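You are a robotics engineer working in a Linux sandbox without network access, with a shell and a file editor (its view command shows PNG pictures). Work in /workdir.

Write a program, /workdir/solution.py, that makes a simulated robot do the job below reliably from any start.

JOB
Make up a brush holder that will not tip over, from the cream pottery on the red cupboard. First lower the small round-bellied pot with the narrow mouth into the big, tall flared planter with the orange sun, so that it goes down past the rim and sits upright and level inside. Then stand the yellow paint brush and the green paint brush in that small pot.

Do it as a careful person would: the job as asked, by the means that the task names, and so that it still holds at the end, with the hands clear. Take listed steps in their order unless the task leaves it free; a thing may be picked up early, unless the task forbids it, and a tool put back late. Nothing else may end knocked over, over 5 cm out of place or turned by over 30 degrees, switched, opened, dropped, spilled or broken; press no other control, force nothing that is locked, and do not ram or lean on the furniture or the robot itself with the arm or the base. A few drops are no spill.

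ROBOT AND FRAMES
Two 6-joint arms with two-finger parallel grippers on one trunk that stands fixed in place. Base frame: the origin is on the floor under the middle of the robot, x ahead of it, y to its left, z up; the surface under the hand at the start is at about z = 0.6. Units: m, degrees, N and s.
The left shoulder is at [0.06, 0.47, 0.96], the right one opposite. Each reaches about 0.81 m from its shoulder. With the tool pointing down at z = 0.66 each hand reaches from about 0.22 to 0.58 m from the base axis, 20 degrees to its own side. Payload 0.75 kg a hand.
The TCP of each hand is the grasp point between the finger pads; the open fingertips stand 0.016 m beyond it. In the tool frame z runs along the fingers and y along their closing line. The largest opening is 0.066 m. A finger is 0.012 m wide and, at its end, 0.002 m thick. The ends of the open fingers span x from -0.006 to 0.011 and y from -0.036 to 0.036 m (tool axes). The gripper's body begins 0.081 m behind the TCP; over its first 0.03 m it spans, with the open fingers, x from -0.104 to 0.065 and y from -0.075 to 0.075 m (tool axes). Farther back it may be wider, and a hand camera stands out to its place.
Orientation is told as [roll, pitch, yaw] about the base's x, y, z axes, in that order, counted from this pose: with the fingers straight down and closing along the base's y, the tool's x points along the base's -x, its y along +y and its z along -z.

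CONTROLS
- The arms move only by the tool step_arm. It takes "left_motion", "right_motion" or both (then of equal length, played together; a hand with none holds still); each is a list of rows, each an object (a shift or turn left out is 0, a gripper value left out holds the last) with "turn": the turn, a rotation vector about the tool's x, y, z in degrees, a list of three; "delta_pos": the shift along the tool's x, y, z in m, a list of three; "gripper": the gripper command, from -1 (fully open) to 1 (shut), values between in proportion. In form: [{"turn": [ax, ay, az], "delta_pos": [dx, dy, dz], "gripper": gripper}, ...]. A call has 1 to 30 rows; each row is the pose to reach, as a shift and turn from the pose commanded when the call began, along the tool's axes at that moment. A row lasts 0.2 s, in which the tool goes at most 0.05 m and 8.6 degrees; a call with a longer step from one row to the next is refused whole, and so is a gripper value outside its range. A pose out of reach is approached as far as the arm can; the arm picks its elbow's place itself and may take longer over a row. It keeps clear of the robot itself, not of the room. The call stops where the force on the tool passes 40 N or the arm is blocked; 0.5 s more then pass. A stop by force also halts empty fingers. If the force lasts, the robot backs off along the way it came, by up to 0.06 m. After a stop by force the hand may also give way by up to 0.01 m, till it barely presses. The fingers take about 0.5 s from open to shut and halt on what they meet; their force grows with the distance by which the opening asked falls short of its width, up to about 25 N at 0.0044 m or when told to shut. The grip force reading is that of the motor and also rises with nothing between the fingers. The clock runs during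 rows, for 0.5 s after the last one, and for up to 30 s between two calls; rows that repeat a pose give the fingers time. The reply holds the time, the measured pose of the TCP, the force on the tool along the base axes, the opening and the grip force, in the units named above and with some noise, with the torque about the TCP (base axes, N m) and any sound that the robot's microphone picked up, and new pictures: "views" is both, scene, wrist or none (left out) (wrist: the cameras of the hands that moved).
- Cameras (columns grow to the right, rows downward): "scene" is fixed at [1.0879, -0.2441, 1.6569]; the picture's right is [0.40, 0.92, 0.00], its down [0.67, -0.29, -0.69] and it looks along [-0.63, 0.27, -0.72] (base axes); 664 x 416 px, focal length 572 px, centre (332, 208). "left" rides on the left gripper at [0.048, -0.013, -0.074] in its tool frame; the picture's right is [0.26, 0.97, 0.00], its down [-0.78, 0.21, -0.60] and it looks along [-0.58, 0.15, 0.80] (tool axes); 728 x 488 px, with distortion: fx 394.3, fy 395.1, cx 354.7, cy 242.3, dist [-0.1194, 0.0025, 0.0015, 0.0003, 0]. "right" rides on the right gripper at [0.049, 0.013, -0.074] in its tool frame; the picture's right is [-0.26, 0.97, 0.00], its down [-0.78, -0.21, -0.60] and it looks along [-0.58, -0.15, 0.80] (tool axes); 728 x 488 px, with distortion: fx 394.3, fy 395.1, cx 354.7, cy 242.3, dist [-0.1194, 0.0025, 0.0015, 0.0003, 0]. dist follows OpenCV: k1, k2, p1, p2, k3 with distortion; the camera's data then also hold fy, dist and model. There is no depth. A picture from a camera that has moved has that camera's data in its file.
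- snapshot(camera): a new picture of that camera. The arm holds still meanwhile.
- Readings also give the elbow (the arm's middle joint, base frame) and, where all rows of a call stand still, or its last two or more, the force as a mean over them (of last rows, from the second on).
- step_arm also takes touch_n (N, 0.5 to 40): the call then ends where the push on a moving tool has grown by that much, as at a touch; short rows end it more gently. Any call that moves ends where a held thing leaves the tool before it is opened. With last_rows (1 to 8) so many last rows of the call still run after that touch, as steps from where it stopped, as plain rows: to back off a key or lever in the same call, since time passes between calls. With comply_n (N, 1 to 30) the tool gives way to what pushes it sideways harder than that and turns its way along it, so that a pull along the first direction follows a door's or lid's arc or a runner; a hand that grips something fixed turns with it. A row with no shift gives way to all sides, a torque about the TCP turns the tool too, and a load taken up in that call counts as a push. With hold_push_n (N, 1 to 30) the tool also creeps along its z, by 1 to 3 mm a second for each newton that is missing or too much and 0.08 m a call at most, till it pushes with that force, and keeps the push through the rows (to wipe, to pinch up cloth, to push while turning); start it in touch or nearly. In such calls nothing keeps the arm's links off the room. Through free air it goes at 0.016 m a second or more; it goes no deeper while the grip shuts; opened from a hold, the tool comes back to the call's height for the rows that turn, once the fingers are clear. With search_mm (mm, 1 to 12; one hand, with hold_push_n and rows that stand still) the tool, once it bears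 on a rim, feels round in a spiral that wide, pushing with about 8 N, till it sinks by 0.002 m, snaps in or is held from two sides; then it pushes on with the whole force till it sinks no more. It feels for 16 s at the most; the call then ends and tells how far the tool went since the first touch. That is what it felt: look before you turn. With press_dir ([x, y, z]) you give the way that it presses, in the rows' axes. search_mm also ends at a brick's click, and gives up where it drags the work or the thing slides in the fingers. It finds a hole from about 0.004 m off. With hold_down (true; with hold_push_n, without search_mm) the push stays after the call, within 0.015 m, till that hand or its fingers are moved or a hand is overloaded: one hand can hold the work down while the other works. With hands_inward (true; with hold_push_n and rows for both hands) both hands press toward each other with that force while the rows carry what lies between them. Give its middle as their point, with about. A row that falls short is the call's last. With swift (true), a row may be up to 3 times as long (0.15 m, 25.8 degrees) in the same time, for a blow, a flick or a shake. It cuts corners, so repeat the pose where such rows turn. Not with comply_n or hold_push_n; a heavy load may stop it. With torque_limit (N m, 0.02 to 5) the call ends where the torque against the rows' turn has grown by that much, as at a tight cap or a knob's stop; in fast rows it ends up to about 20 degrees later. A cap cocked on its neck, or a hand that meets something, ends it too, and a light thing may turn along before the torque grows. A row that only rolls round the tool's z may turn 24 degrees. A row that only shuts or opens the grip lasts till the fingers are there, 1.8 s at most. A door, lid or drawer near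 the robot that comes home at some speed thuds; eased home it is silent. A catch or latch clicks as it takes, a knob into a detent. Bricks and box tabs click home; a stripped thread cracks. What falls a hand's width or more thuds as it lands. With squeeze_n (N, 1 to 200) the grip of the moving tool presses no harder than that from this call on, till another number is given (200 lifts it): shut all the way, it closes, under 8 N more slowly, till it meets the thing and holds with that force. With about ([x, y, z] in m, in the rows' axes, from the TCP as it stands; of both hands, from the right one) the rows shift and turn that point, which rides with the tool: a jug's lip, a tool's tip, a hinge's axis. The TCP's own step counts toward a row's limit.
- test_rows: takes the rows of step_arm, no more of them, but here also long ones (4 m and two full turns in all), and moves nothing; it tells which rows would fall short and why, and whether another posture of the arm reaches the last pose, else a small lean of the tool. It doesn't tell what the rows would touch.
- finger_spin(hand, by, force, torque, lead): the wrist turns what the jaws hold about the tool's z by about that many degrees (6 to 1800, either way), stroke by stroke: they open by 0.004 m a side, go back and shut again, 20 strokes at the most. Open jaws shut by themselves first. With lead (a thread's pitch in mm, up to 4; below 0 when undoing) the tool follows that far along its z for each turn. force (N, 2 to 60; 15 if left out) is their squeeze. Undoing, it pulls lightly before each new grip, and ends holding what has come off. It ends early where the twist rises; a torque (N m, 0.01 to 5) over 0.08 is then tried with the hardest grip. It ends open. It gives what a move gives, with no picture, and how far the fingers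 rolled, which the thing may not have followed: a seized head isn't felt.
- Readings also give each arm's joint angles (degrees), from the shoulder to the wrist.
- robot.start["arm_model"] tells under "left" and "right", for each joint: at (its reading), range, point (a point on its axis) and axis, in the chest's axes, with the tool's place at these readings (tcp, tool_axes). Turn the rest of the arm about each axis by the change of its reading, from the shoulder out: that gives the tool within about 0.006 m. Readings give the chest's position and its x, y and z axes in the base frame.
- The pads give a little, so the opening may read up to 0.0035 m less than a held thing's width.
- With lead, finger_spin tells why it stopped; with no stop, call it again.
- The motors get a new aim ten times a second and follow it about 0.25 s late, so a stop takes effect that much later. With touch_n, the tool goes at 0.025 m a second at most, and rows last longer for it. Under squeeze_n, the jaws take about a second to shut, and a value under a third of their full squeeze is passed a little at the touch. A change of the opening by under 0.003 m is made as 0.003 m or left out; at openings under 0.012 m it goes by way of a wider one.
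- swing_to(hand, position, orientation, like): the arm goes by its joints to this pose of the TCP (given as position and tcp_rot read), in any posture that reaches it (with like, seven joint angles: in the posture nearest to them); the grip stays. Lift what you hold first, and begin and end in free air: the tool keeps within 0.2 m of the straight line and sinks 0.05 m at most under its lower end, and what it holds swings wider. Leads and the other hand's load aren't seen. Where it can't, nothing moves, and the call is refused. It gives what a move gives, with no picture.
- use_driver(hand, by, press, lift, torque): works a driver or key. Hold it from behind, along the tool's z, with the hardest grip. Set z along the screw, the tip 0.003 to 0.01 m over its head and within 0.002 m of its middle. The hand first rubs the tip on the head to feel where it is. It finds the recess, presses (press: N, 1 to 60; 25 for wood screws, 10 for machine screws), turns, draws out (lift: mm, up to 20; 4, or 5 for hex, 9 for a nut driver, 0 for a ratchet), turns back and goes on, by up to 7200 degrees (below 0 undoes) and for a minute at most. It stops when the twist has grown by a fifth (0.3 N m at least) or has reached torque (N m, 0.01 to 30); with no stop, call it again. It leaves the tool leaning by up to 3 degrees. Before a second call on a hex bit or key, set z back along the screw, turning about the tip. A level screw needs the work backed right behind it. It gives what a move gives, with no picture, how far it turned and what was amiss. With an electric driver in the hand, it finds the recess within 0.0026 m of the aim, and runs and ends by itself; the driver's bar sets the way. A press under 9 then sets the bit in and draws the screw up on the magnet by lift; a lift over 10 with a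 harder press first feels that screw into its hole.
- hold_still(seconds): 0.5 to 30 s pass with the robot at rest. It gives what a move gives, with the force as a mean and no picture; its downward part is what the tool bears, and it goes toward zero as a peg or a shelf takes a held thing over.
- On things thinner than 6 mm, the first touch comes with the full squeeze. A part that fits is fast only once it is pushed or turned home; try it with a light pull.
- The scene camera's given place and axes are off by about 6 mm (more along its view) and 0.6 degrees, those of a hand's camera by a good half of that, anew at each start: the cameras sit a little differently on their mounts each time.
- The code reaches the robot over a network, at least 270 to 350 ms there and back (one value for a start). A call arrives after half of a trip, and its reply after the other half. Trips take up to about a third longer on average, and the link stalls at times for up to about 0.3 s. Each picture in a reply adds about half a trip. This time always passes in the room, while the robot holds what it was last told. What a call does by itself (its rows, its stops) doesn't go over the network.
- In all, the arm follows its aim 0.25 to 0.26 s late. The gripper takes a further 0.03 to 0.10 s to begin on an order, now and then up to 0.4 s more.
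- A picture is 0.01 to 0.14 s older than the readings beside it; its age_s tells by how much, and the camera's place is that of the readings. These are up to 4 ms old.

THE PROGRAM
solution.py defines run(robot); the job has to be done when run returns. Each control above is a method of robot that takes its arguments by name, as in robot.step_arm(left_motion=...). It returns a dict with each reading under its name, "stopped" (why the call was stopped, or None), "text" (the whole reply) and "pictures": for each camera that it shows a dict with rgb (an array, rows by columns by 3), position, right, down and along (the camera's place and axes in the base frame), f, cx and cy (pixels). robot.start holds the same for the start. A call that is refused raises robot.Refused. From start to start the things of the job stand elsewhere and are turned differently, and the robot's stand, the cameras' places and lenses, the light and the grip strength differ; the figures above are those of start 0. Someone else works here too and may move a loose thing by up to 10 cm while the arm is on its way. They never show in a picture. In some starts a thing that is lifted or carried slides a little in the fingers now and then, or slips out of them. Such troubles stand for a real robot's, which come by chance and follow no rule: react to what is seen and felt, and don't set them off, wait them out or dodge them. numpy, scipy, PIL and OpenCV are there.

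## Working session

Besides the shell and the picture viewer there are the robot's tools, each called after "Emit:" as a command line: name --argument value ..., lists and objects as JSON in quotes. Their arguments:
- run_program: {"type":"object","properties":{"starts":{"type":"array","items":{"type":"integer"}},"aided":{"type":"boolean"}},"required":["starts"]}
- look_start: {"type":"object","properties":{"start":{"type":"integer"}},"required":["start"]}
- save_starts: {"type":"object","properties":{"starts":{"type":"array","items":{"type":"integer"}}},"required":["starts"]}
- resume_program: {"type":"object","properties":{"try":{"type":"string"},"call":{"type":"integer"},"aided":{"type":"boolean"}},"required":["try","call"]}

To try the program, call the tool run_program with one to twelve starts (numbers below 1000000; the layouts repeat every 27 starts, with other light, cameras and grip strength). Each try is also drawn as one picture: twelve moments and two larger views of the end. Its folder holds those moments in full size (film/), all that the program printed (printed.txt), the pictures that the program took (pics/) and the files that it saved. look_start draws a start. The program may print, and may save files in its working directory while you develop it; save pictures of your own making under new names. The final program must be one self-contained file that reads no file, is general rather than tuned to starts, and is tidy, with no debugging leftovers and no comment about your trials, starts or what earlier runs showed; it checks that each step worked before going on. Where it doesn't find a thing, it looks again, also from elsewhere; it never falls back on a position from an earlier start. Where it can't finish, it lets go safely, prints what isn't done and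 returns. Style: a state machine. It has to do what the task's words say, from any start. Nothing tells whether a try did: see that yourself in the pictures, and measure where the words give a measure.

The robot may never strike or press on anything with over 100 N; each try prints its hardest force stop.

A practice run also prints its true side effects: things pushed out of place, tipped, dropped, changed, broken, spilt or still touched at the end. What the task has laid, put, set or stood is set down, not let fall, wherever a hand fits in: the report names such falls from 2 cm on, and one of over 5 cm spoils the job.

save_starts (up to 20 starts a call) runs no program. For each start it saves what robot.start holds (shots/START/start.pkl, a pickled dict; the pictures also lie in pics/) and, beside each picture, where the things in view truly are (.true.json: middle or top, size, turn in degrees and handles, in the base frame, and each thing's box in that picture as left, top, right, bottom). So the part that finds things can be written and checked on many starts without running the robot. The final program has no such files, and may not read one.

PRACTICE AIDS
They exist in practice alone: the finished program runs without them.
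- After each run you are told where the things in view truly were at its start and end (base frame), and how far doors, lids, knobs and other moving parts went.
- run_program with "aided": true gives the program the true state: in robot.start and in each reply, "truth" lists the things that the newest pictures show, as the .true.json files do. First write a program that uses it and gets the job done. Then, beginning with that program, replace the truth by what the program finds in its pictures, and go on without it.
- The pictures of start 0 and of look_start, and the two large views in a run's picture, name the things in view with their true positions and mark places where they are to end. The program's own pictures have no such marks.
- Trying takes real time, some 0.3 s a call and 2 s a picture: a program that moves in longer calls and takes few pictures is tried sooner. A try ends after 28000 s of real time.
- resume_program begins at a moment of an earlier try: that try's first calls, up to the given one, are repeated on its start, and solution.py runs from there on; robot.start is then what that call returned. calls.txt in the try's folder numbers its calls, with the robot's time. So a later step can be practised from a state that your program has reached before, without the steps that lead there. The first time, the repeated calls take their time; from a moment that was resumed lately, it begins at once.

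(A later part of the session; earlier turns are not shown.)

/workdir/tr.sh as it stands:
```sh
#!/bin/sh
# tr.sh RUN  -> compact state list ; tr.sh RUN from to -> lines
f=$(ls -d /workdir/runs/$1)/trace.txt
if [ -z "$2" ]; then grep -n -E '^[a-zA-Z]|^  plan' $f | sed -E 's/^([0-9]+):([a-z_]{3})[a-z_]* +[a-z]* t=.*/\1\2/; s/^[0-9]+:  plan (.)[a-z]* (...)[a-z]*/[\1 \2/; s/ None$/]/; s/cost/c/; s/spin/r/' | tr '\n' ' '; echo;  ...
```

Emit:
run_program --starts '[28,29,30,31,35,36]' --aided true

```text
start 28: the program ran to its end; ended at 195 s after 88 calls; force stops 0; side effects: none; picture: runs/015_start28/film.png
truly, at the start (base frame, m): sun pinch pot middle [0.395, 0.147, 0.641], turned -165.0 degrees; sun planter top [0.348, 0.327, 0.607], turned -126.0 degrees; paint brush middle [0.285, 0.026, 0.604], turned -24.0 degrees; paint brush middle [0.484, 0.205, 0.604], turned 131.0 degrees; envelope pack middle [0.464, 0.424, 1.024], turned -45.0 degrees; striped mug middle [0.368, 0.566, 1.051], turned -45.0 degrees; voucher stand middle [0.519, 0.487, 1.105], turned -45.0 degrees; saucer middle [0.618, 0.322, 1.03], turned -53.0 degrees; cream bud vase middle [0.618, 0.322, 1.078], turned -53.0 degrees; glazed vase middle [0.254, 0.679, 1.086], turned 88.0 degrees; sun planter middle [0.348, 0.327, 0.657], turned -126.0 degrees; sun bowl middle [0.52, 0.017, 0.636], turned -65.0 degrees; candle holder middle [0.7, 0.241, 1.039], turned -45.0 degrees; candle middle [0.7, 0.241, 1.135], turned -45.0 degrees
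truly, at the end (base frame, m): sun pinch pot middle [0.344, 0.327, 0.648], turned -57.0 degrees; sun planter top [0.341, 0.331, 0.607], turned -131.0 degrees; paint brush middle [0.285, 0.026, 0.604], turned -24.0 degrees; sun cup top [0.344, 0.327, 0.614], turned -57.0 degrees; paint brush middle [0.495, 0.215, 0.604], turned 124.0 degrees; envelope pack middle [0.464, 0.424, 1.024], turned -45.0 degrees; saucer middle [0.618, 0.322, 1.03], turned -53.0 degrees; voucher stand middle [0.519, 0.487, 1.105], turned -45.0 degrees; cream bud vase middle [0.618, 0.322, 1.078], turned -53.0 degrees; striped mug middle [0.368, 0.566, 1.051], turned -45.0 degrees; sun planter middle [0.341, 0.331, 0.656], turned -131.0 degrees; candle holder middle [0.7, 0.241, 1.039], turned -45.0 degrees; key bunch middle [0.147, 0.269, 0.61], turned -25.0 degrees; rota sheet middle [0.139, 0.262, 0.601], its own corners [[0.024, 0.328, 0.601], [0.045, 0.169, 0.6], [0.253, 0.197, 0.605], [0.232, 0.355, 0.6]], 100% lying open; candle middle [0.7, 0.241, 1.135], turned -45.0 degrees; glazed vase middle [0.254, 0.679, 1.086], turned 88.0 degrees
truly, parts that move: red cupboard right door turns from 0 (shut) to 110 (open) degrees: 0 at the start, 0 to 0 on the way, 0 at the end
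Setback: injected drop of pot
Setback: injected drop of pot
Not done: the yellow brush does not stand in the pot; the green brush does not stand in the pot

start 29: the program ran to its end; ended at 186 s after 81 calls; force stops 0; side effects: none; picture: runs/015_start29/film.png
truly, at the start (base frame, m): sun pinch pot middle [0.413, 0.121, 0.641], turned -53.0 degrees; sun planter top [0.33, 0.241, 0.607], turned -53.0 degrees; paint brush middle [0.378, -0.08, 0.604], turned 164.0 degrees; sun cup top [0.413, 0.121, 0.607], turned -53.0 degrees; paint brush middle [0.508, 0.267, 0.604], turned -72.0 degrees; envelope pack middle [0.464, 0.424, 1.024], turned -45.0 degrees; voucher stand middle [0.519, 0.487, 1.105], turned -45.0 degrees; striped mug middle [0.368, 0.565, 1.051], turned -45.0 degrees; saucer middle [0.618, 0.322, 1.03], turned -53.0 degrees; cream bud vase middle [0.618, 0.322, 1.078], turned -53.0 degrees; sun bowl middle [0.52, 0.017, 0.636], turned -65.0 degrees; candle holder middle [0.7, 0.24, 1.039], turned -45.0 degrees; sun planter middle [0.33, 0.241, 0.657], turned -53.0 degrees; candle middle [0.7, 0.24, 1.135], turned -45.0 degrees; glazed vase middle [0.255, 0.679, 1.086], turned 88.0 degrees; doodled cup middle [0.587, -0.134, 0.635], turned -53.0 degrees
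truly, at the end (base frame, m): sun pinch pot middle [0.332, 0.239, 0.648], turned 35.0 degrees; sun planter top [0.33, 0.241, 0.607], turned -53.0 degrees; paint brush middle [0.378, -0.08, 0.604], turned 164.0 degrees; sun cup top [0.332, 0.239, 0.614], turned 35.0 degrees; paint brush middle [0.508, 0.267, 0.604], turned -72.0 degrees; envelope pack middle [0.464, 0.424, 1.024], turned -45.0 degrees; saucer middle [0.618, 0.322, 1.03], turned -53.0 degrees; cream bud vase middle [0.618, 0.322, 1.078], turned -53.0 degrees; sun planter middle [0.33, 0.241, 0.656], turned -53.0 degrees; striped mug middle [0.368, 0.565, 1.051], turned -45.0 degrees; candle holder middle [0.7, 0.24, 1.039], turned -45.0 degrees; candle middle [0.7, 0.24, 1.135], turned -45.0 degrees; key bunch middle [0.148, 0.269, 0.61], turned -25.0 degrees; rota sheet middle [0.139, 0.262, 0.601], its own corners [[0.024, 0.328, 0.601], [0.045, 0.169, 0.6], [0.253, 0.197, 0.605], [0.232, 0.355, 0.6]], 100% lying open
truly, parts that move: red cupboard right door turns from 0 (shut) to 110 (open) degrees: 0 at the start, 0 to 0 on the way, 0 at the end
Setback: injected drop of pot
Setback: injected drop of pot
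Not done: the yellow brush does not stand in the pot; the green brush does not stand in the pot

start 30: the program ran to its end; ended at 141 s after 58 calls; force stops 0; side effects: sun cup tipped; picture: runs/015_start30/film.png
truly, at the start (base frame, m): sun pinch pot middle [0.409, -0.231, 0.641], turned -104.0 degrees; sun planter top [0.464, -0.052, 0.607], turned -67.0 degrees; paint brush middle [0.237, -0.264, 0.604], turned -96.0 degrees; paint brush middle [0.518, -0.356, 0.604], turned 90.0 degrees; terracotta cup middle [0.625, -0.608, 1.054], turned -98.0 degrees; card pack middle [0.662, -0.493, 1.059], turned -90.0 degrees; card holder middle [0.661, -0.493, 1.072], turned -90.0 degrees; candle holder middle [0.665, -0.375, 1.039], turned -90.0 degrees; key bunch middle [0.295, 0.036, 0.61], turned -70.0 degrees; sun planter middle [0.464, -0.052, 0.657], turned -67.0 degrees; rota sheet middle [0.283, 0.037, 0.601], its own corners [[0.249, 0.165, 0.601], [0.152, 0.038, 0.6], [0.318, -0.09, 0.605], [0.415, 0.037, 0.6]], 100% lying open; envelope pack middle [0.628, -0.078, 1.024], turned -90.0 degrees; saucer middle [0.665, -0.259, 1.03], turned -98.0 degrees; cream bud vase middle [0.665, -0.259, 1.078], turned -98.0 degrees; sun bowl middle [0.379, -0.406, 0.636], turned -110.0 degrees; doodled cup middle [0.32, -0.56, 0.635], turned -98.0 degrees
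truly, at the end (base frame, m): sun pinch pot middle [0.369, 0.013, 0.642], turned 146.0 degrees; sun planter top [0.466, -0.052, 0.607], turned -68.0 degrees; paint brush middle [0.237, -0.264, 0.604], turned -96.0 degrees; sun cup top [0.337, 0.008, 0.63], turned 146.0 degrees; paint brush middle [0.518, -0.356, 0.604], turned 90.0 degrees; candle middle [0.665, -0.375, 1.135], turned -90.0 degrees; candle holder middle [0.665, -0.375, 1.039], turned -90.0 degrees; cream bud vase middle [0.665, -0.259, 1.078], turned -98.0 degrees; saucer middle [0.665, -0.259, 1.03], turned -98.0 degrees; card pack middle [0.662, -0.493, 1.059], turned -90.0 degrees; card holder middle [0.661, -0.493, 1.072], turned -90.0 degrees; terracotta cup middle [0.625, -0.608, 1.054], turned -98.0 degrees
Setback: injected drop of pot
Setback: injected drop of pot
No way is seen to get the pot to its place
No way is seen to get the pot to its place
No way is seen to get the pot to its place
Not done: the small pot does not sit level in the planter; the yellow brush does not stand in the pot; the green brush does not stand in the pot

start 31: the program ran to its end; ended at 235 s after 93 calls; force stops 0; side effects: none; picture: runs/015_start31/film.png
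truly, at the start (base frame, m): sun pinch pot middle [0.449, 0.085, 0.641], turned -53.0 degrees; sun planter top [0.365, 0.205, 0.607], turned -53.0 degrees; paint brush middle [0.378, -0.076, 0.604], turned 153.0 degrees; sun cup top [0.449, 0.085, 0.607], turned -53.0 degrees; paint brush middle [0.483, 0.268, 0.604], turned 140.0 degrees; envelope pack middle [0.499, 0.389, 1.024], turned -45.0 degrees; saucer middle [0.654, 0.287, 1.03], turned -53.0 degrees; voucher stand middle [0.554, 0.451, 1.105], turned -45.0 degrees; cream bud vase middle [0.654, 0.287, 1.078], turned -53.0 degrees; striped mug middle [0.403, 0.53, 1.051], turned -45.0 degrees; candle holder middle [0.736, 0.205, 1.039], turned -45.0 degrees; sun planter middle [0.365, 0.205, 0.657], turned -53.0 degrees; sun bowl middle [0.555, -0.019, 0.636], turned -65.0 degrees; card holder middle [0.816, 0.119, 1.072], turned -45.0 degrees
truly, at the end (base frame, m): sun pinch pot middle [0.366, 0.205, 0.648], turned 11.0 degrees; sun planter top [0.365, 0.205, 0.607], turned -53.0 degrees; paint brush middle [0.378, -0.076, 0.604], turned 153.0 degrees; sun cup top [0.366, 0.205, 0.614], turned 11.0 degrees; paint brush middle [0.483, 0.268, 0.604], turned 140.0 degrees; envelope pack middle [0.499, 0.389, 1.024], turned -45.0 degrees; saucer middle [0.654, 0.287, 1.03], turned -53.0 degrees; voucher stand middle [0.554, 0.451, 1.105], turned -45.0 degrees; striped mug middle [0.403, 0.53, 1.051], turned -45.0 degrees; cream bud vase middle [0.654, 0.287, 1.078], turned -53.0 degrees; sun planter middle [0.365, 0.205, 0.656], turned -53.0 degrees; candle holder middle [0.736, 0.205, 1.039], turned -45.0 degrees; candle middle [0.736, 0.205, 1.135], turned -45.0 degrees; key bunch middle [0.183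, 0.234, 0.61], turned -25.0 degrees; rota sheet middle [0.174, 0.227, 0.601], its own corners [[0.06, 0.292, 0.601], [0.08, 0.134, 0.6], [0.289, 0.161, 0.605], [0.267, 0.32, 0.6]], 100% lying open
truly, parts that move: red cupboard right door turns from 0 (shut) to 110 (open) degrees: 0 at the start, 0 to 0 on the way, 0 at the end
Setback: injected drop of pot
Setback: injected drop of pot
Not done: the yellow brush does not stand in the pot; the green brush does not stand in the pot

start 35: the program ran to its end; ended at 320 s after 133 calls; force stops 0; side effects: none; picture: runs/015_start35/film.png
truly, at the start (base frame, m): sun pinch pot middle [0.473, -0.11, 0.641], turned -175.0 degrees; sun planter top [0.556, 0.073, 0.607], turned 175.0 degrees; paint brush middle [0.259, -0.198, 0.604], turned 93.0 degrees; paint brush middle [0.59, -0.205, 0.604], turned -60.0 degrees; terracotta cup middle [0.675, -0.458, 1.054], turned -98.0 degrees; card pack middle [0.712, -0.343, 1.059], turned -90.0 degrees; card holder middle [0.711, -0.343, 1.072], turned -90.0 degrees; envelope pack middle [0.678, 0.072, 1.024], turned -90.0 degrees; candle holder middle [0.715, -0.225, 1.039], turned -90.0 degrees; sun bowl middle [0.429, -0.256, 0.636], turned -110.0 degrees; doodled cup middle [0.37, -0.41, 0.635], turned -98.0 degrees; sun planter middle [0.556, 0.073, 0.657], turned 175.0 degrees; key bunch middle [0.345, 0.186, 0.61], turned -70.0 degrees; candle middle [0.715, -0.225, 1.135], turned -90.0 degrees; rota sheet middle [0.333, 0.187, 0.601], its own corners [[0.299, 0.315, 0.601], [0.202, 0.188, 0.6], [0.368, 0.06, 0.605], [0.465, 0.187, 0.6]], 100% lying open; striped mug middle [0.71, 0.24, 1.051], turned -90.0 degrees
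truly, at the end (base frame, m): sun pinch pot middle [0.533, 0.075, 0.648], turned -13.0 degrees; sun planter top [0.529, 0.076, 0.607], turned 170.0 degrees; paint brush middle [0.259, -0.198, 0.604], turned 93.0 degrees; sun cup top [0.533, 0.075, 0.614], turned -13.0 degrees; paint brush middle [0.59, -0.205, 0.604], turned -60.0 degrees; envelope pack middle [0.678, 0.072, 1.024], turned -90.0 degrees; striped mug middle [0.71, 0.24, 1.051], turned -90.0 degrees; voucher stand middle [0.761, 0.077, 1.105], turned -90.0 degrees; saucer middle [0.715, -0.109, 1.03], turned -98.0 degrees; cream bud vase middle [0.715, -0.109, 1.078], turned -98.0 degrees; sun planter middle [0.529, 0.076, 0.656], turned 170.0 degrees; glazed vase middle [0.71, 0.4, 1.086], turned 43.0 degrees; candle holder middle [0.715, -0.225, 1.039], turned -90.0 degrees; candle middle [0.715, -0.225, 1.135], turned -90.0 degrees; terracotta cup middle [0.675, -0.458, 1.054], turned -98.0 degrees; key bunch middle [0.344, 0.187, 0.61], turned -69.0 degrees
Setback: injected drop of pot
Setback: injected drop of pot
Not done: the yellow brush does not stand in the pot; the green brush does not stand in the pot

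start 36: the program ran to its end; ended at 266 s after 108 calls; force stops 0; side effects: none; picture: runs/015_start36/film.png
truly, at the start (base frame, m): sun pinch pot middle [0.378, -0.307, 0.641], turned -98.0 degrees; paint brush middle [0.239, -0.219, 0.604], turned 47.0 degrees; sun cup top [0.378, -0.307, 0.607], turned -98.0 degrees; paint brush middle [0.514, -0.396, 0.604], turned -100.0 degrees; key bunch middle [0.295, -0.014, 0.61], turned -70.0 degrees; rota sheet middle [0.283, -0.013, 0.601], its own corners [[0.249, 0.115, 0.601], [0.152, -0.012, 0.6], [0.318, -0.14, 0.605], [0.415, -0.013, 0.6]], 100% lying open; sun bowl middle [0.379, -0.456, 0.636], turned -110.0 degrees; sun planter middle [0.486, -0.104, 0.657], turned 104.0 degrees; envelope pack middle [0.628, -0.128, 1.024], turned -90.0 degrees; doodled cup middle [0.32, -0.61, 0.635], turned -98.0 degrees; candle holder middle [0.665, -0.425, 1.039], turned -90.0 degrees; saucer middle [0.665, -0.309, 1.03], turned -98.0 degrees; cream bud vase middle [0.665, -0.309, 1.078], turned -98.0 degrees
truly, at the end (base frame, m): sun pinch pot middle [0.488, -0.102, 0.648], turned 122.0 degrees; sun planter top [0.486, -0.104, 0.607], turned 104.0 degrees; paint brush middle [0.239, -0.219, 0.604], turned 47.0 degrees; sun cup top [0.488, -0.102, 0.614], turned 122.0 degrees; paint brush middle [0.514, -0.396, 0.604], turned -100.0 degrees; envelope pack middle [0.628, -0.128, 1.024], turned -90.0 degrees; saucer middle [0.665, -0.309, 1.03], turned -98.0 degrees; cream bud vase middle [0.665, -0.309, 1.078], turned -98.0 degrees; sun planter middle [0.486, -0.104, 0.656], turned 104.0 degrees; candle holder middle [0.665, -0.425, 1.039], turned -90.0 degrees; key bunch middle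 [0.276, -0.054, 0.61], turned -77.0 degrees; rota sheet middle [0.283, -0.01, 0.6], its own corners [[0.258, 0.119, 0.6], [0.151, 0.0, 0.601], [0.307, -0.14, 0.6], [0.414, -0.021, 0.6]], 100% lying open
truly, parts that move: red cupboard left door turns from 0 (shut) to 110 (open) degrees: 0 at the start, 0 to 0 on the way, 0 at the end
Setback: injected drop of pot
Setback: injected drop of pot
Not done: the yellow brush does not stand in the pot; the green brush does not stand in the pot
```

```bash
cd /workdir && for s in 28 29 30 31 35 36; do echo "== $s"; ./tr.sh 015_start$s | sed -E 's/; the commanded pose is now the measured one//g; s/SETBACK injected drop of pot/DROP/g'| cut -c1-1500; grep -E "INJECTED|TRUE|^push" runs/015_start$s/trace.txt | sed -E 's/br\[[^ ]* //g; s/pla\[[^ ]* //; s/ +TRUE //; s/ t=.*//; s/ of [0-9]+//' | grep -v -E 'pot\[[0-9-]+,[0-9-]+,(6[5-9]|7).*' | grep -v '^br' | uniq | tr '\n' ' ' | cut -c1-700; echo; done
```

```text
== 28
1sur 10dec 15dec [l pot g0 r10 c2.9] 17app 24gra 28lif 33car 36:DROP 37rec 41dec 42exa 54dec [l pot push lean9 c0.3 56app 62pus 67dec 68exa 80dec [l pot g14 r30 c3.2] 82app 87gra 91lif 96car 99:DROP 100rec 104dec 105exa 117dec [l pot push lean9 c3.0 119app 125pus 130dec 131exa 143dec [l pot g-14 r190 c3.3] 145app 150gra 154lif 159car 165low 175rel 178ins 
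pot[395,147,641]t0y-165   INJECTED pot 5 [398.8 215.6 782.4] t10 pot[322,189,641]t70y-62 push pot pot[376,223,641]t0y-56   INJECTED pot 2 [363.5 199.1 754.6] t11 pot[435,207,641]t69y-95 push pot pot[379,227,641]t0y-74 pot[346,330,648]t1y-56 pot[344,327,648]t0y-57 

== 29
1sur 10dec 15dec [l pot g0 r0 c2.9] 17app 22gra 26lif 31car 34:DROP 35rec 39dec 40exa 52dec [l pot g0 r40 c2.9] 54app 59dec 60sea 65dec 66exa 78dec [l pot g0 r10 c2.9] 80app 85gra 89lif 94car 97:DROP 98rec 102dec 103exa 115dec [l pot push lean-9 c1.1 117app 122pus 127dec 128exa 140dec [l pot g0 r40 c2.9] 142app 147gra 151lif 156car 162low 171rel 174ins 
pot[413,121,641]t0y-53   INJECTED pot 4 [389.8 119.1 748. ] t10 pot[423,100,641]t0y-51 pot[333,99,641]t0y-49   INJECTED pot 6 [346.  138.1 795. ] t9 pot[402,68,641]t70y-73 push pot pot[352,97,641]t0y-44 pot[332,240,648]t0y35 pot[332,239,648]t0y35 

== 30
1sur 10dec 15dec [r pot g0 r110 c2.9] 17app 22gra 26lif 31car 34:DROP 35rec 39dec 40exa 52dec [r pot g0 r130 c2.9] 54app 59gra 63lif 68car 71:DROP 72rec 76dec 77sea 82dec 83exa 92dec 93sea 98dec 99exa 111dec 117dec 118dec 123dec 124dec 129dec 130dec 131fin 
pot[409,-231,641]t0y-104   INJECTED pot 6 [ 444.  -235.9  720.3] t7 pot[402,-172,641]t0y-114   INJECTED pot 27 [353.1  17.  778.7] t10 pot[369,13,642]t70y146 

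== 31
1sur 10dec 15dec [l pot g0 r0 c2.9] 17app 23gra 27lif 32car 35:DROP 36rec 40dec 41exa 53dec 59dec [r pot push lean9 c0.0 61app 66pus 71dec 72exa 84dec [l pot g0 r0 c2.9] 86app 93gra 97lif 102car 105:DROP 106rec 110dec 111exa 123dec [r pot push lean9 c3.2 125app 132pus 137dec 138exa 150dec [l pot g0 r20 c2.9] 152app 159gra 163lif 168car 173low 182rel 185ins 
pot[449,85,641]t0y-53   INJECTED pot 6 [377.4  73.1 759.6] t14 pot[373,-17,641]t69y-20 push pot pot[379,44,641]t0y-41   INJECTED pot 4 [356.6  68.3 770.3] t10 pot[396,2,641]t70y-12 push pot pot[358,59,641]t0y-42 pot[366,205,648]t0y11 

== 35
1sur 10dec 15dec [l pla g0 r150 c11.0 [533.2  75.3 600. ] 17app 24gra 29sli 33ins 47dec [r pot g0 r0 c6.1 [325. -25. 600.] 49app 55gra 59lif 64car 69low 75rel 80dec [l pot g21 r170 c3.6] 82app 90gra 94lif 99car 102:DROP 103rec 107dec 108exa 120dec [l pot g21 r150 c3.6] 122app 127gra 132lif 137car 140:DROP 141rec 145dec 146exa 155dec 156sea 161dec 162exa 174dec [l pot g21 r120 c3.6] 176app 182gra 186lif 191car 196car 203low 208rel 213dec [l pot g21 r200 c3.6] 215app 220gra 225lif 230car 235car 240low 250rel 253ins 
pot[473,-110,641]t0y-175 pot[322,-20,641]t0y-150 pot[323,-20,641]t0y-150   INJECTED pot 36 [393.   37.7 735.6] t22 pot[365,56,641]t0y4   INJECTED pot 32 [372.2  58.7 729.6] t29 pot[319,54,641]t0y-173 pot[398,-5,641]t0y-56 pot[398,-6,641]t0y-56 pot[535,75,649]t2y-14 pot[533,75,648]t0y-13 

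== 36
1sur 10dec 15dec [r pot g0 r120 c2.9] 17app 22gra 27lif 32car 35:DROP 36rec 40dec 41exa 53dec 59dec [l pot push lean9 c0.2 61app 68pus 73dec 74exa 83dec 84sea 89dec 90exa 102dec [r pot g0 r110 c2.9] 104app 110gra 116lif 121car 124:DROP 125rec 129dec 130sea 135dec 136exa 148dec [l pot push lean9 c3.0 150app 157pus 163dec 164exa 176dec [r pot g0 r30 c2.9] 178app 184gra 189lif 194car 200low 211rel 214ins 
pot[378,-307,641]t0y-98   INJECTED pot 18 [353.  -46.9 746.4] t9 pot[374,-9,642]t70y171 push pot pot[336,-65,643]t5y-151 pot[341,-79,643]t5y-148 pot[342,-81,643]t5y-148   INJECTED pot 9 [378.8 -20.5 749.6] t7 pot[349,67,641]t70y160 push pot pot[328,5,641]t0y154 pot[487,-102,649]t1y122 pot[488,-102,648]t0y122 
```

```bash
cd /workdir && ls && wc -l src/*.py && cat build.sh
```

```text
__pycache__
all.py
build.sh
e1.py
e2.py
e3.py
e4.py
ed.py
fitfinger.py
fitshape.py
laytop.py
lib.py
logm.py
m0.png
m1.png
m2.png
ml.png
mont.py
mr.png
o1.txt
old
pics
runs
shape.pkl
shots
solution.py
src
start0
summ.py
syn0.txt
syn1.txt
t.png
t1.py
t2.png
t2.py
t3.py
t_astray.py
t_beam.py
t_goal.py
t_log.py
t_path.py
t_plan.py
t_scene.py
t_stand.py
t_syn.py
t_tip.py
t_tip2.py
t_tipdata.py
t_tipplan.py
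tip.pkl
topview.py
tr.sh
vm.py
   151 src/a_kin.py
    87 src/b_view.py
   258 src/c_things.py
   312 src/d_world.py
   315 src/e_find.py
   191 src/f_space.py
   352 src/g_plan.py
   125 src/h_arm.py
   507 src/i_job.py
   118 src/z_dev.py
  2416 total
#!/bin/sh
# ./build.sh dev ['{"pot":3}'] | final
cd /workdir; if [ "$1" = final ]; then cat src/[a-y]_*.py > solution.py; else cat src/[a-z]_*.py > solution.py; [ -n "$2" ] && sed -i "s/^INJECT = {}   #INJ/INJECT = $2/" solution.py; fi; python3 -m py_compile solution.py && wc -l solution.py
```

```bash
cd /workdir && cat src/i_job.py
```

```text
# ---------------------------------------------------------------- the job as a state machine

MAX_SETBACKS, MAX_PLANS = 16, 28
HELD_WIDTH = (0.001, 0.011)        # openings at which the fingers hold a wall or a handle
LEVEL = 10 * DEG                   # a pot that stands on its base is seen to lean less than this
HARD_PLAN = 8                      # a plan that costs more is a reason to make room
TASKS = {"pot": "the small pot does not sit level in the planter",
         "yellow": "the yellow brush does not stand in the pot",
         "green": "the green brush does not stand in the pot"}


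class Job:
    """Each state is a method that does one step, checks it and returns the next state."""

    def __init__(self, robot):
        self.robot, self.world = robot, World()
        for hand in HANDS:
            self.world.note_reading(hand, read_arm(hand, robot.start))
        self.arms = {hand: Arm(robot, self.world, hand) for hand in HANDS}
        self.pot, self.planter = self.world.things["pot"], self.world.things["planter"]
        self.order = [self.world.things[name] for name in TASKS]
        self.brushes = self.order[1:]
        self.eye = np.array(robot.start["pictures"]["scene"]["position"])
        self.parked, self.moving = set(), HANDS[0]
        self.looks = dict.fromkeys(HANDS, 0)                    # pictures that tied each hand to the room
        self.plans = dict.fromkeys(self.order, 0)
        self.failed = {thing: [] for thing in self.world.things.values()}
        self.misfits = {thing: [] for thing in self.order}
        self.slid = np.zeros(3)                                 # how far the planter has been slid
        self.setbacks = self.seatings = self.carries = 0
        self.plan = self.goal = self.wanted = None

    def run(self):
        state = self.survey
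        while state:
            try:
                state = state()
            except Setback as setback:
                print("Setback:", setback)
                self.setbacks += 1
                state = self.recover if self.setbacks < MAX_SETBACKS else self.give_up

    # what is known

    def is_done(self, thing):
        if thing.inside is not goal_vessel(self.world, thing):
            return False
        pose = self.world.where(thing)
        return thing is not self.pot or tilt(pose) < LEVEL and pose.p[2] < TOP + FLOOR + 0.006

    def to_do(self):
        """The things still to be dealt with. A pot that will not get more level is left as it is."""
        settled = self.pot.inside and (self.seatings > 2 or len(self.world.contents(self.planter)) > 1)
        left = [t for t in self.order if not self.is_done(t) and not (t is self.pot and settled)]
        if self.pot in left and self.plans[self.pot] >= MAX_PLANS:
            return []
        return [t for t in left if self.plans[t] < MAX_PLANS]

    def missing(self):
        return self.world.back is None or not all(t.known for t in (self.planter, self.pot, self.wanted))

    def held(self):
        return next((t for t in self.order if t.hand), None)

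    def grips_something(self, hand):
        return HELD_WIDTH[0] < self.arms[hand].width < HELD_WIDTH[1]

    def grip_pose(self):
        thing = self.plan.thing
        return resting(thing, self.world.where(thing)) @ spun(self.plan.spin) @ self.plan.grip

    def goal_origin(self):
        """What `self.goal` is counted from: a goal in a vessel moves with the estimate of that vessel."""
        if self.plan.relay is not None:
            return np.zeros(3)
        vessel = goal_vessel(self.world, self.plan.thing)
        if not vessel.known:
            raise Setback(f"the {vessel.name} is no longer where it was")
        return self.world.where(vessel).p

    def goal_tool(self, share=0.0):
        """The tool pose that has the held thing at its goal, or this share of the way up from it."""
        thing, goal = self.plan.thing, self.goal.shifted(self.goal_origin())
        rise = goal_rise(self.world, thing, goal) if self.plan.relay is None else 0.03 * UP
        return goal.shifted(share * rise) @ self.world.local(thing).inv()

    # looking and going places

    def take_in(self, pictures):
        """Feeds pictures to the estimate and returns their views, that of the scene first."""
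        views = [View(name, pictures[name], self.world.readings) for name in ("scene",) + HANDS if name in pictures]
        for view in views:
            observe(self.world, view)
            if view.camera != "scene" and view.matches() > 60:
                self.looks[view.camera] += 1
        return views

    def look(self, hand, scene=True):
        if self.held():
            self.world.allow_slide(self.held())
        pictures = self.arms[hand].rest(views="both" if scene else "wrist")["pictures"]
        if self.held() and not self.grips_something(self.held().hand):
            raise Setback(f"the {self.held().name} is no longer in the hand")
        return self.take_in({name: p for name, p in pictures.items() if name in ("scene", hand)})

    def park(self, hand):
        if hand in self.parked:
            return
        self.moving = hand
        for q in choose_park(self.world, hand, self.eye):
            if self.arms[hand].travel(q):
                return self.parked.add(hand)
        raise Setback(f"no place to park the {hand} arm")

    def travel(self, hand, q, width=None):
        """Gets the other arm out of the way and goes to a true joint vector; tells whether there was a path."""
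        self.park(other_hand(hand))
        self.parked.discard(hand)
        self.moving, thing = hand, self.held()
        return self.arms[hand].travel(q, width, thing and (thing, self.world.local(thing)))

    def face(self, hand, targets, steep=False, avoid=()):
        """Points a hand's camera at the targets; tells whether that could be done."""
        self.park(other_hand(hand))
        q = choose_view(self.world, hand, targets, steep, avoid)
        return q is not None and self.travel(hand, q, FULL_OPEN)

    def look_round(self, centre, size):
        """Yields the views so far as the cameras look down on a place from up to three sides."""
        targets, scene, views = centre + size * heading(np.arange(4) * np.pi / 2), [], []
        first = min(HANDS, key=lambda hand: length(SHOULDER[hand] - centre) - 0.2 * (hand == self.moving))
        for hand in [first, first, other_hand(first), other_hand(first), first]:
            if len(views) < 3 and self.face(hand, targets, True, [view.fitted.p for view in views]):
                *scene, view = self.look(hand)
                views.append(view)
                yield scene + views

    def look_into(self, vessel):
        """Finds anew what is in a vessel, and looks whether a missing brush has come to rest at it."""
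        world, witnesses = self.world, {}
        brushes = [t for t in self.brushes if not t.known or t in world.contents(vessel)]
        for views in self.look_round(world.where(vessel).p + 0.12 * UP, 0.07):
            fits, count = views[-1].matched.get("pot", (0, 0))
            if self.pot.inside is vessel and fits < 0.55 * count:
                world.forget(self.pot)
                observe(world, views[-1])
            if not vessel.known:
                return
            witnesses = {t: locate_brush(world, views, t, vessel) for t in brushes if t.inside or not t.known}
            settled = vessel is not self.planter or self.is_done(self.pot)
            if len(views) > 2 and settled and all(count > 1 for count in witnesses.values()):
                break
        for brush, count in witnesses.items():
            if not count:
                world.forget(brush)

    def back_off(self, hand):
        """Leaves whatever the hand is close to, by the straight way that has most room."""
        arm, space = self.arms[hand], Space(self.world, hand)
        ways = unit([UP, UP - arm.tool.axis, -arm.tool.axis])
        q = inverse(hand, arm.tool.shifted(ways[:, None] * np.linspace(0.01, 0.06, 6)[:, None]))
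        room = np.minimum(space.clearance(np.nan_to_num(q), arm.width), 0.03).mean(1)
        room[space.slack(q)[:, -1].min(1) < -2 * DEG] = -1
        if room.max() > -1 and space.clearance(self.world.joints(hand), arm.width) < 0.04:
            arm.line(arm.tool.shifted(0.06 * ways[room.argmax()]))

    def press_down(self, hand, target):
        """Sinks onto a tool pose in which the fingertips or the load meet what is under them."""
        arm = self.arms[hand]
        arm.line(target.shifted(0.01 * UP), 0.012)
        arm.trim(target.shifted(0.01 * UP), 0.003)
        arm.line(target.shifted(-0.003 * UP), 0.006, free=False)

    # states

    def survey(self):
        self.take_in(self.robot.start["pictures"])
        for hand in HANDS:
            self.arms[hand].resync()
        for hand in HANDS:
            self.park(hand)
        self.take_in(self.robot.snapshot(camera="scene")["pictures"])
        return self.decide

    def decide(self):
        if self.world.upset and self.pot.inside:
            return self.inspect
        to_do = self.to_do()
        if not to_do:
            return self.finish
        thing = self.wanted = self.pot if self.pot in to_do else min(to_do, key=lambda t: self.plans[t] // 7)
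        self.plans[thing] += 1
        if self.missing():
            return self.search
        if thing is self.pot and self.world.upset:
            return self.examine
        self.plan = choose_plan(self.world, thing, self.failed[thing], self.misfits[thing])
        hand = self.plan.hand if self.plan else min(HANDS, key=lambda h: length(SHOULDER[h] - self.world.where(thing).p))
        if self.looks[hand] < 2 or self.plan is None and self.plans[thing] % 2:
            self.looks[hand] += 1
            if self.face(hand, self.world.where(thing).apply(thing.spheres()[0][::5])):
                self.look(hand)
            return self.decide
        if self.plan is None or self.plan.cost > HARD_PLAN:
            others = [t for t in to_do if t is not thing and t.known]
            self.plan = choose_slide(self.world, [thing] + others, self.slid) or self.plan
        if self.plan is None:
            print(f"No way is seen to get the {thing.name} to its place")
            self.plans[thing] += 6
            return self.decide
        return self.approach

    def search(self):
        """Looks for what is missing: with the arms out of the way, into the planter, then all along the top."""
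        for hand in HANDS:
            self.park(hand)
        self.world.upset |= not self.pot.known
        for hand in HANDS:
            if self.missing():
                self.look(hand)
        stops = []
        if self.planter.known:
            stops.append(self.world.where(self.planter).apply(self.planter.rings[-1, ::8]))
        if self.world.back is not None:
            normal, offset = self.world.back
            middle = (offset - TOP_DEPTH / 2) * normal + TOP * UP
            along = np.cross(UP, normal)
            for side in middle @ along + np.array([0, 0.2, -0.2, 0.4, -0.4]) - 0.45 * normal[1]:
                stops += [middle + side * along + depth * normal + 0.06 * heading(np.arange(3) * 2.1)
                          for depth in (0.09, -0.09)]
        for targets in stops:
            if not self.missing():
                return self.decide
            for hand in sorted(HANDS, key=lambda h: length(SHOULDER[h] - targets.mean(0))):
                if self.face(hand, targets):
                    self.look(hand)
                    break
        for vessel in self.world.vessels():
            if self.missing() and self.wanted in self.brushes and vessel.known and vessel.on_top:
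                self.look_into(vessel)
        if self.missing():
            print(f"What is needed for the {self.wanted.name} was not found")
            self.plans[self.wanted] += MAX_PLANS // 2
        return self.decide

    def examine(self):
        """Looks at the pot from two places above it, to tell whether it still stands upright."""
        spot, views = self.world.middle(self.pot), []
        for views in self.look_round(spot, 0.05):
            if len(views) > 2:
                break
        score, pose = find_attitude(self.world, views[1:] or self.look(self.moving), spot)
        self.world.forget(self.pot)
        if score > 0.25:
            self.world.upset = False
            self.world.put_on_top(self.pot, pose, 0.004)
            self.look(self.moving)
        return self.decide

    def approach(self):
        hand, thing = self.plan.hand, self.plan.thing
        planned, start = self.grip_pose(), self.world.where(thing).p
        if not self.travel(hand, inverse(hand, hover(thing, planned)), opening(thing)):
            self.failed[thing].append((hand, planned))
            return self.decide
        self.world.loosen(thing, [0.002, 0.002, 0])
        view = self.look(hand)[-1]
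        if thing.on_top and thing.known and self.world.evidence(view, thing)[0] < 0.1:
            self.world.forget(thing)
        if not thing.known or length(self.grip_pose().p - planned.p) > 0.015:
            return self.decide
        if not np.isfinite(Space(self.world, hand).cost(top_stages(thing, self.grip_pose()[None]), -0.002)[0]):
            return self.decide
        if thing is self.planter:
            self.plan = self.plan._replace(relay=self.plan.relay.shifted(self.world.where(thing).p - start))
        self.arms[hand].trim(hover(thing, self.grip_pose()), 0.005)
        return self.push if self.plan.push else self.grasp

    def push(self):
        """Tips the fallen pot back onto its base by the top of its rim."""
        arm, target = self.arms[self.plan.hand], self.grip_pose()
        way, upright = righting_stroke(self.world.where(self.pot))
        self.misfits[self.pot].append(self.plan)
        arm.line(target, 0.012, POT_LOOSE)
        arm.trim(target)
        self.world.upset = True
        for point in way[1:]:
            arm.line(Pose(point, target.R), 0.005, free=False)
        self.world.put_on_top(self.pot, upright, 0.01)
        arm.line(hover(self.pot, arm.tool))
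        return self.decide

    def grasp(self):
        hand, thing = self.plan.hand, self.plan.thing
        arm, target = self.arms[hand], self.grip_pose()
        self.failed[thing].append((hand, target))
        dip = lies_flat(thing) * abs(target.R[2, 1]) * (arm.width - 0.008) / 2    # the lower fingertip lands first
        if lies_flat(thing):
            self.press_down(hand, target.shifted(dip * UP))
        else:
            arm.line(target, 0.012)
            arm.trim(target)
        self.look(hand, scene=False)
        if not thing.known or length(self.grip_pose().p - arm.tool.p) > 0.014:
            raise Setback(f"the {thing.name} is not between the fingers")
        if dip > 0.001:
            arm.line(target.shifted(-0.003 * UP), 0.002, width=0.012, free=False)
        arm.rest(0, rows=2)
        if not self.grips_something(hand):
            raise Setback(f"the fingers missed the {thing.name}")
        if thing is self.planter:
            return self.slide
        miss = (arm.tool.inv() @ self.grip_pose()).p * [1, 0, 1]
        held = (spun(self.plan.spin if is_pottery(thing) else 0) @ self.plan.grip).inv().shifted(miss)
        turn = np.array([7, 1, 4] if is_pottery(thing) else [1, 4, 1]) * DEG
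        self.world.put(thing, held, [0.001] * 3, turn, hand, pivot=np.zeros(3))
        self.carries = 0
        return self.lift

    def slide(self):
        """Draws the planter along the top, with the gripped side eased up so that it trails and cannot trip."""
        arm, start = self.arms[self.plan.hand], self.world.where(self.planter).p
        tool, shift = arm.tool, (self.plan.relay.p - start) * [1, 1, 0]
        ease = 0.003 * UP if (tool.p - start) @ shift > 0 else 0
        self.slid += shift
        arm.line(tool.shifted(shift + ease), 0.004, free=False)
        arm.line(tool.shifted(shift), 0.004, free=False)
        moved = (arm.tool.p - tool.p) * [1, 1, 0]
        self.slid += moved - shift
        arm.rest(POT_OPEN, rows=2)
        self.world.put_on_top(self.planter, self.world.where(self.planter).shifted(moved), 0.004)
        for thing in self.world.contents(self.planter):
            self.world.put_inside(thing, self.world.where(thing).shifted(moved), thing.inside)
        arm.line(hover(self.planter, arm.tool))
        self.failed[self.planter].pop()
        return self.inspect

    def lift(self):
        thing, hand = self.held(), self.held().hand
        arm, pose = self.arms[hand], self.world.where(thing)
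        low, rise = min(pose.p, pose.p + thing.height * pose.axis, key=lambda end: end[2]), 0.75 * way_up(arm.tool)
        for vessel in self.world.vessels():
            if vessel.on_top and length((low - self.world.where(vessel).p)[:2]) < vessel.radius:
                rise = max(TOP + vessel.height + 0.022 - low[2], 0.01) * UP
        arm.line(arm.tool.shifted(rise), 0.012)
        colour, bare, _ = self.world.evidence(self.look(hand)[-1], thing)
        if bare > 0.3 and bare > colour:
            raise Setback(f"the {thing.name} is not seen in the hand")
        return self.carry

    def choose_goal(self):
        """Picks the end pose that suits the grip as it now is; failing that, a place on the top."""
        thing, hand = self.held(), self.held().hand
        space, grip = Space(self.world, hand), self.world.local(thing).inv()[None]

        def best(poses, costs):
            costs = costs + 0.5 * length((inverse(hand, poses @ grip) - self.world.joints(hand)) * REACH)
            order = cheapest(np.nan_to_num(costs.ravel(), nan=np.inf, posinf=np.inf), 1)
            return poses[np.unravel_index(order[0], costs.shape)] if len(order) else None

        def best_on_top(spots, costs):
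            return best(spots[:, None] @ spun(spins(thing)[0]), top_costs(space, thing, spots, grip)[:, 0] + costs[:, None])

        goal, relay = None, self.plan.relay
        if self.carries <= 3 and relay is None and goal_vessel(self.world, thing).known:
            poses, costs = goal_poses(self.world, thing)
            goal = best(poses, costs + goal_costs(space, thing, poses, grip)[0])
        elif self.carries <= 3 and relay is not None and room_on_top(self.world, thing, relay[None])[0] > 0:
            goal = best_on_top(relay[None], np.zeros(1))
        if goal is None:
            spots, costs = free_spots(self.world, thing)
            goal = best_on_top(spots, costs + 0.5 * self.world.random.random(len(costs)))
            if goal is None:
                raise Setback(f"no place is seen for the {thing.name}")
            if relay is None:
                self.misfits[thing].append(self.plan)
            self.plan = self.plan._replace(relay=resting(thing, goal))
        self.goal = goal.shifted(-self.goal_origin())

    def carry(self):
        thing, hand = self.held(), self.held().hand
        self.carries += 1
        if self.carries > 7:
            raise Setback(f"the {thing.name} cannot be brought anywhere")
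        self.choose_goal()
        planned = self.goal_tool(1)
        if not self.travel(hand, inverse(hand, planned)):
            return self.carry
        self.look(hand)
        if self.plan.relay is None and not goal_vessel(self.world, thing).known:
            return self.carry
        above = self.goal_tool(1)
        if length(above.p - planned.p) > 0.02 or length(rotvec(above.R @ planned.R.T)) > 6 * DEG:
            return self.carry
        self.arms[hand].trim(above, 0.005)
        return self.lower

    def lower(self):
        thing, hand = self.held(), self.held().hand
        arm = self.arms[hand]
        if self.plan.relay is None:
            halfway = self.goal_tool(0.5 if is_pottery(thing) else 0.7)
            arm.line(halfway)
            arm.trim(halfway)
            self.look(hand)
        bears_on_it = is_pottery(thing) or self.plan.relay is not None
        if bears_on_it:
            self.press_down(hand, self.goal_tool())
        else:
            arm.line(self.goal_tool(), 0.01, free=False)
        for _ in range(2):
            self.look(hand, scene=not bears_on_it)
            off = self.world.where(thing).p - self.goal.p - self.goal_origin()
            if off[2] < (0.004 if bears_on_it else 0.008) and length(off[:2]) < 0.015:
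                return self.release
            if off[2] > 0.015 or length(off[:2]) >= 0.015:
                break
            arm.line(self.goal_tool().shifted(-0.004 * UP), 0.005, free=False)
        if off[2] < 0.008 and length(off[:2]) < 0.015:
            return self.release
        raise Setback(f"the {thing.name} does not go down to its place")

    def release(self):
        thing, hand = self.held(), self.held().hand
        arm, pose = self.arms[hand], self.world.where(thing)
        if self.plan.relay is not None:
            self.world.put_on_top(thing, pose, 0.004)
            arm.rest(POT_OPEN if is_pottery(thing) else POT_LOOSE, rows=2)
            arm.line(hover(thing, arm.tool))
            self.failed[thing].pop()
            self.look(hand)
            return self.decide
        if is_pottery(thing):
            upright = Pose(pose.p * [1, 1, 0] + (TOP + FLOOR) * UP, rot(np.cross(pose.axis, UP)) @ pose.R)
            self.world.put_inside(thing, upright, self.planter)
            self.seatings += 1
            arm.rest(POT_LOOSE, rows=2)
            arm.line(backed(arm.tool, 0.03))
            arm.line(arm.tool.shifted(0.04 * UP))
        else:
            self.world.put_inside(thing, pose, self.pot)
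            arm.rest(BRUSH_OPEN, rows=2)
            arm.line(backed(arm.tool, 0.06))
        return self.inspect

    def inspect(self):
        self.world.upset &= not self.pot.inside
        if self.planter.known:
            self.look_into(self.planter)
        return self.decide

    def recover(self):
        """Goes on with what is still in the hand; else lets go, backs off and looks afresh."""
        hand, thing = self.moving, self.held()
        arm = self.arms[hand]
        if thing and self.grips_something(hand) and self.carries <= 7:
            self.carries += 1
            return self.lift
        self.world.upset = True
        if thing:
            self.let_go()
        elif arm.width < POT_LOOSE:
            arm.rest(POT_LOOSE, rows=2)
        self.back_off(hand)
        self.look(hand)
        return self.decide

    def let_go(self):
        """Lowers what is held straight down until it bears on something, and opens the hand."""
        thing = self.held()
        arm = self.arms[thing.hand]
        lowest = self.world.where(thing).apply(thing.spheres()[0])[:, 2].min() - 0.01
        self.world.forget(thing)
        if self.grips_something(arm.hand):
            try:
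                arm.line(arm.tool.shifted((TOP - lowest) * UP), 0.008, free=False, touch_n=10)
            except Setback:
                pass
        arm.rest(POT_OPEN, rows=2)

    def finish(self):
        for hand in HANDS:
            self.park(hand)
        self.take_in(self.robot.snapshot(camera="scene")["pictures"])
        return self.decide if self.to_do() else self.report

    def give_up(self):
        try:
            if self.held():
                self.let_go()
            self.arms[self.moving].rest(max(self.arms[self.moving].width, POT_LOOSE))
            self.back_off(self.moving)
            for hand in HANDS:
                self.park(hand)
        except Setback as setback:
            print("Setback:", setback)
        return self.report

    def report(self):
        undone = [TASKS[thing.name] for thing in self.order if not self.is_done(thing)]
        print("Not done: " + "; ".join(undone) if undone else "Done: the pot sits in the planter and both brushes stand in it")


def run(robot):
    Job(robot).run()
```

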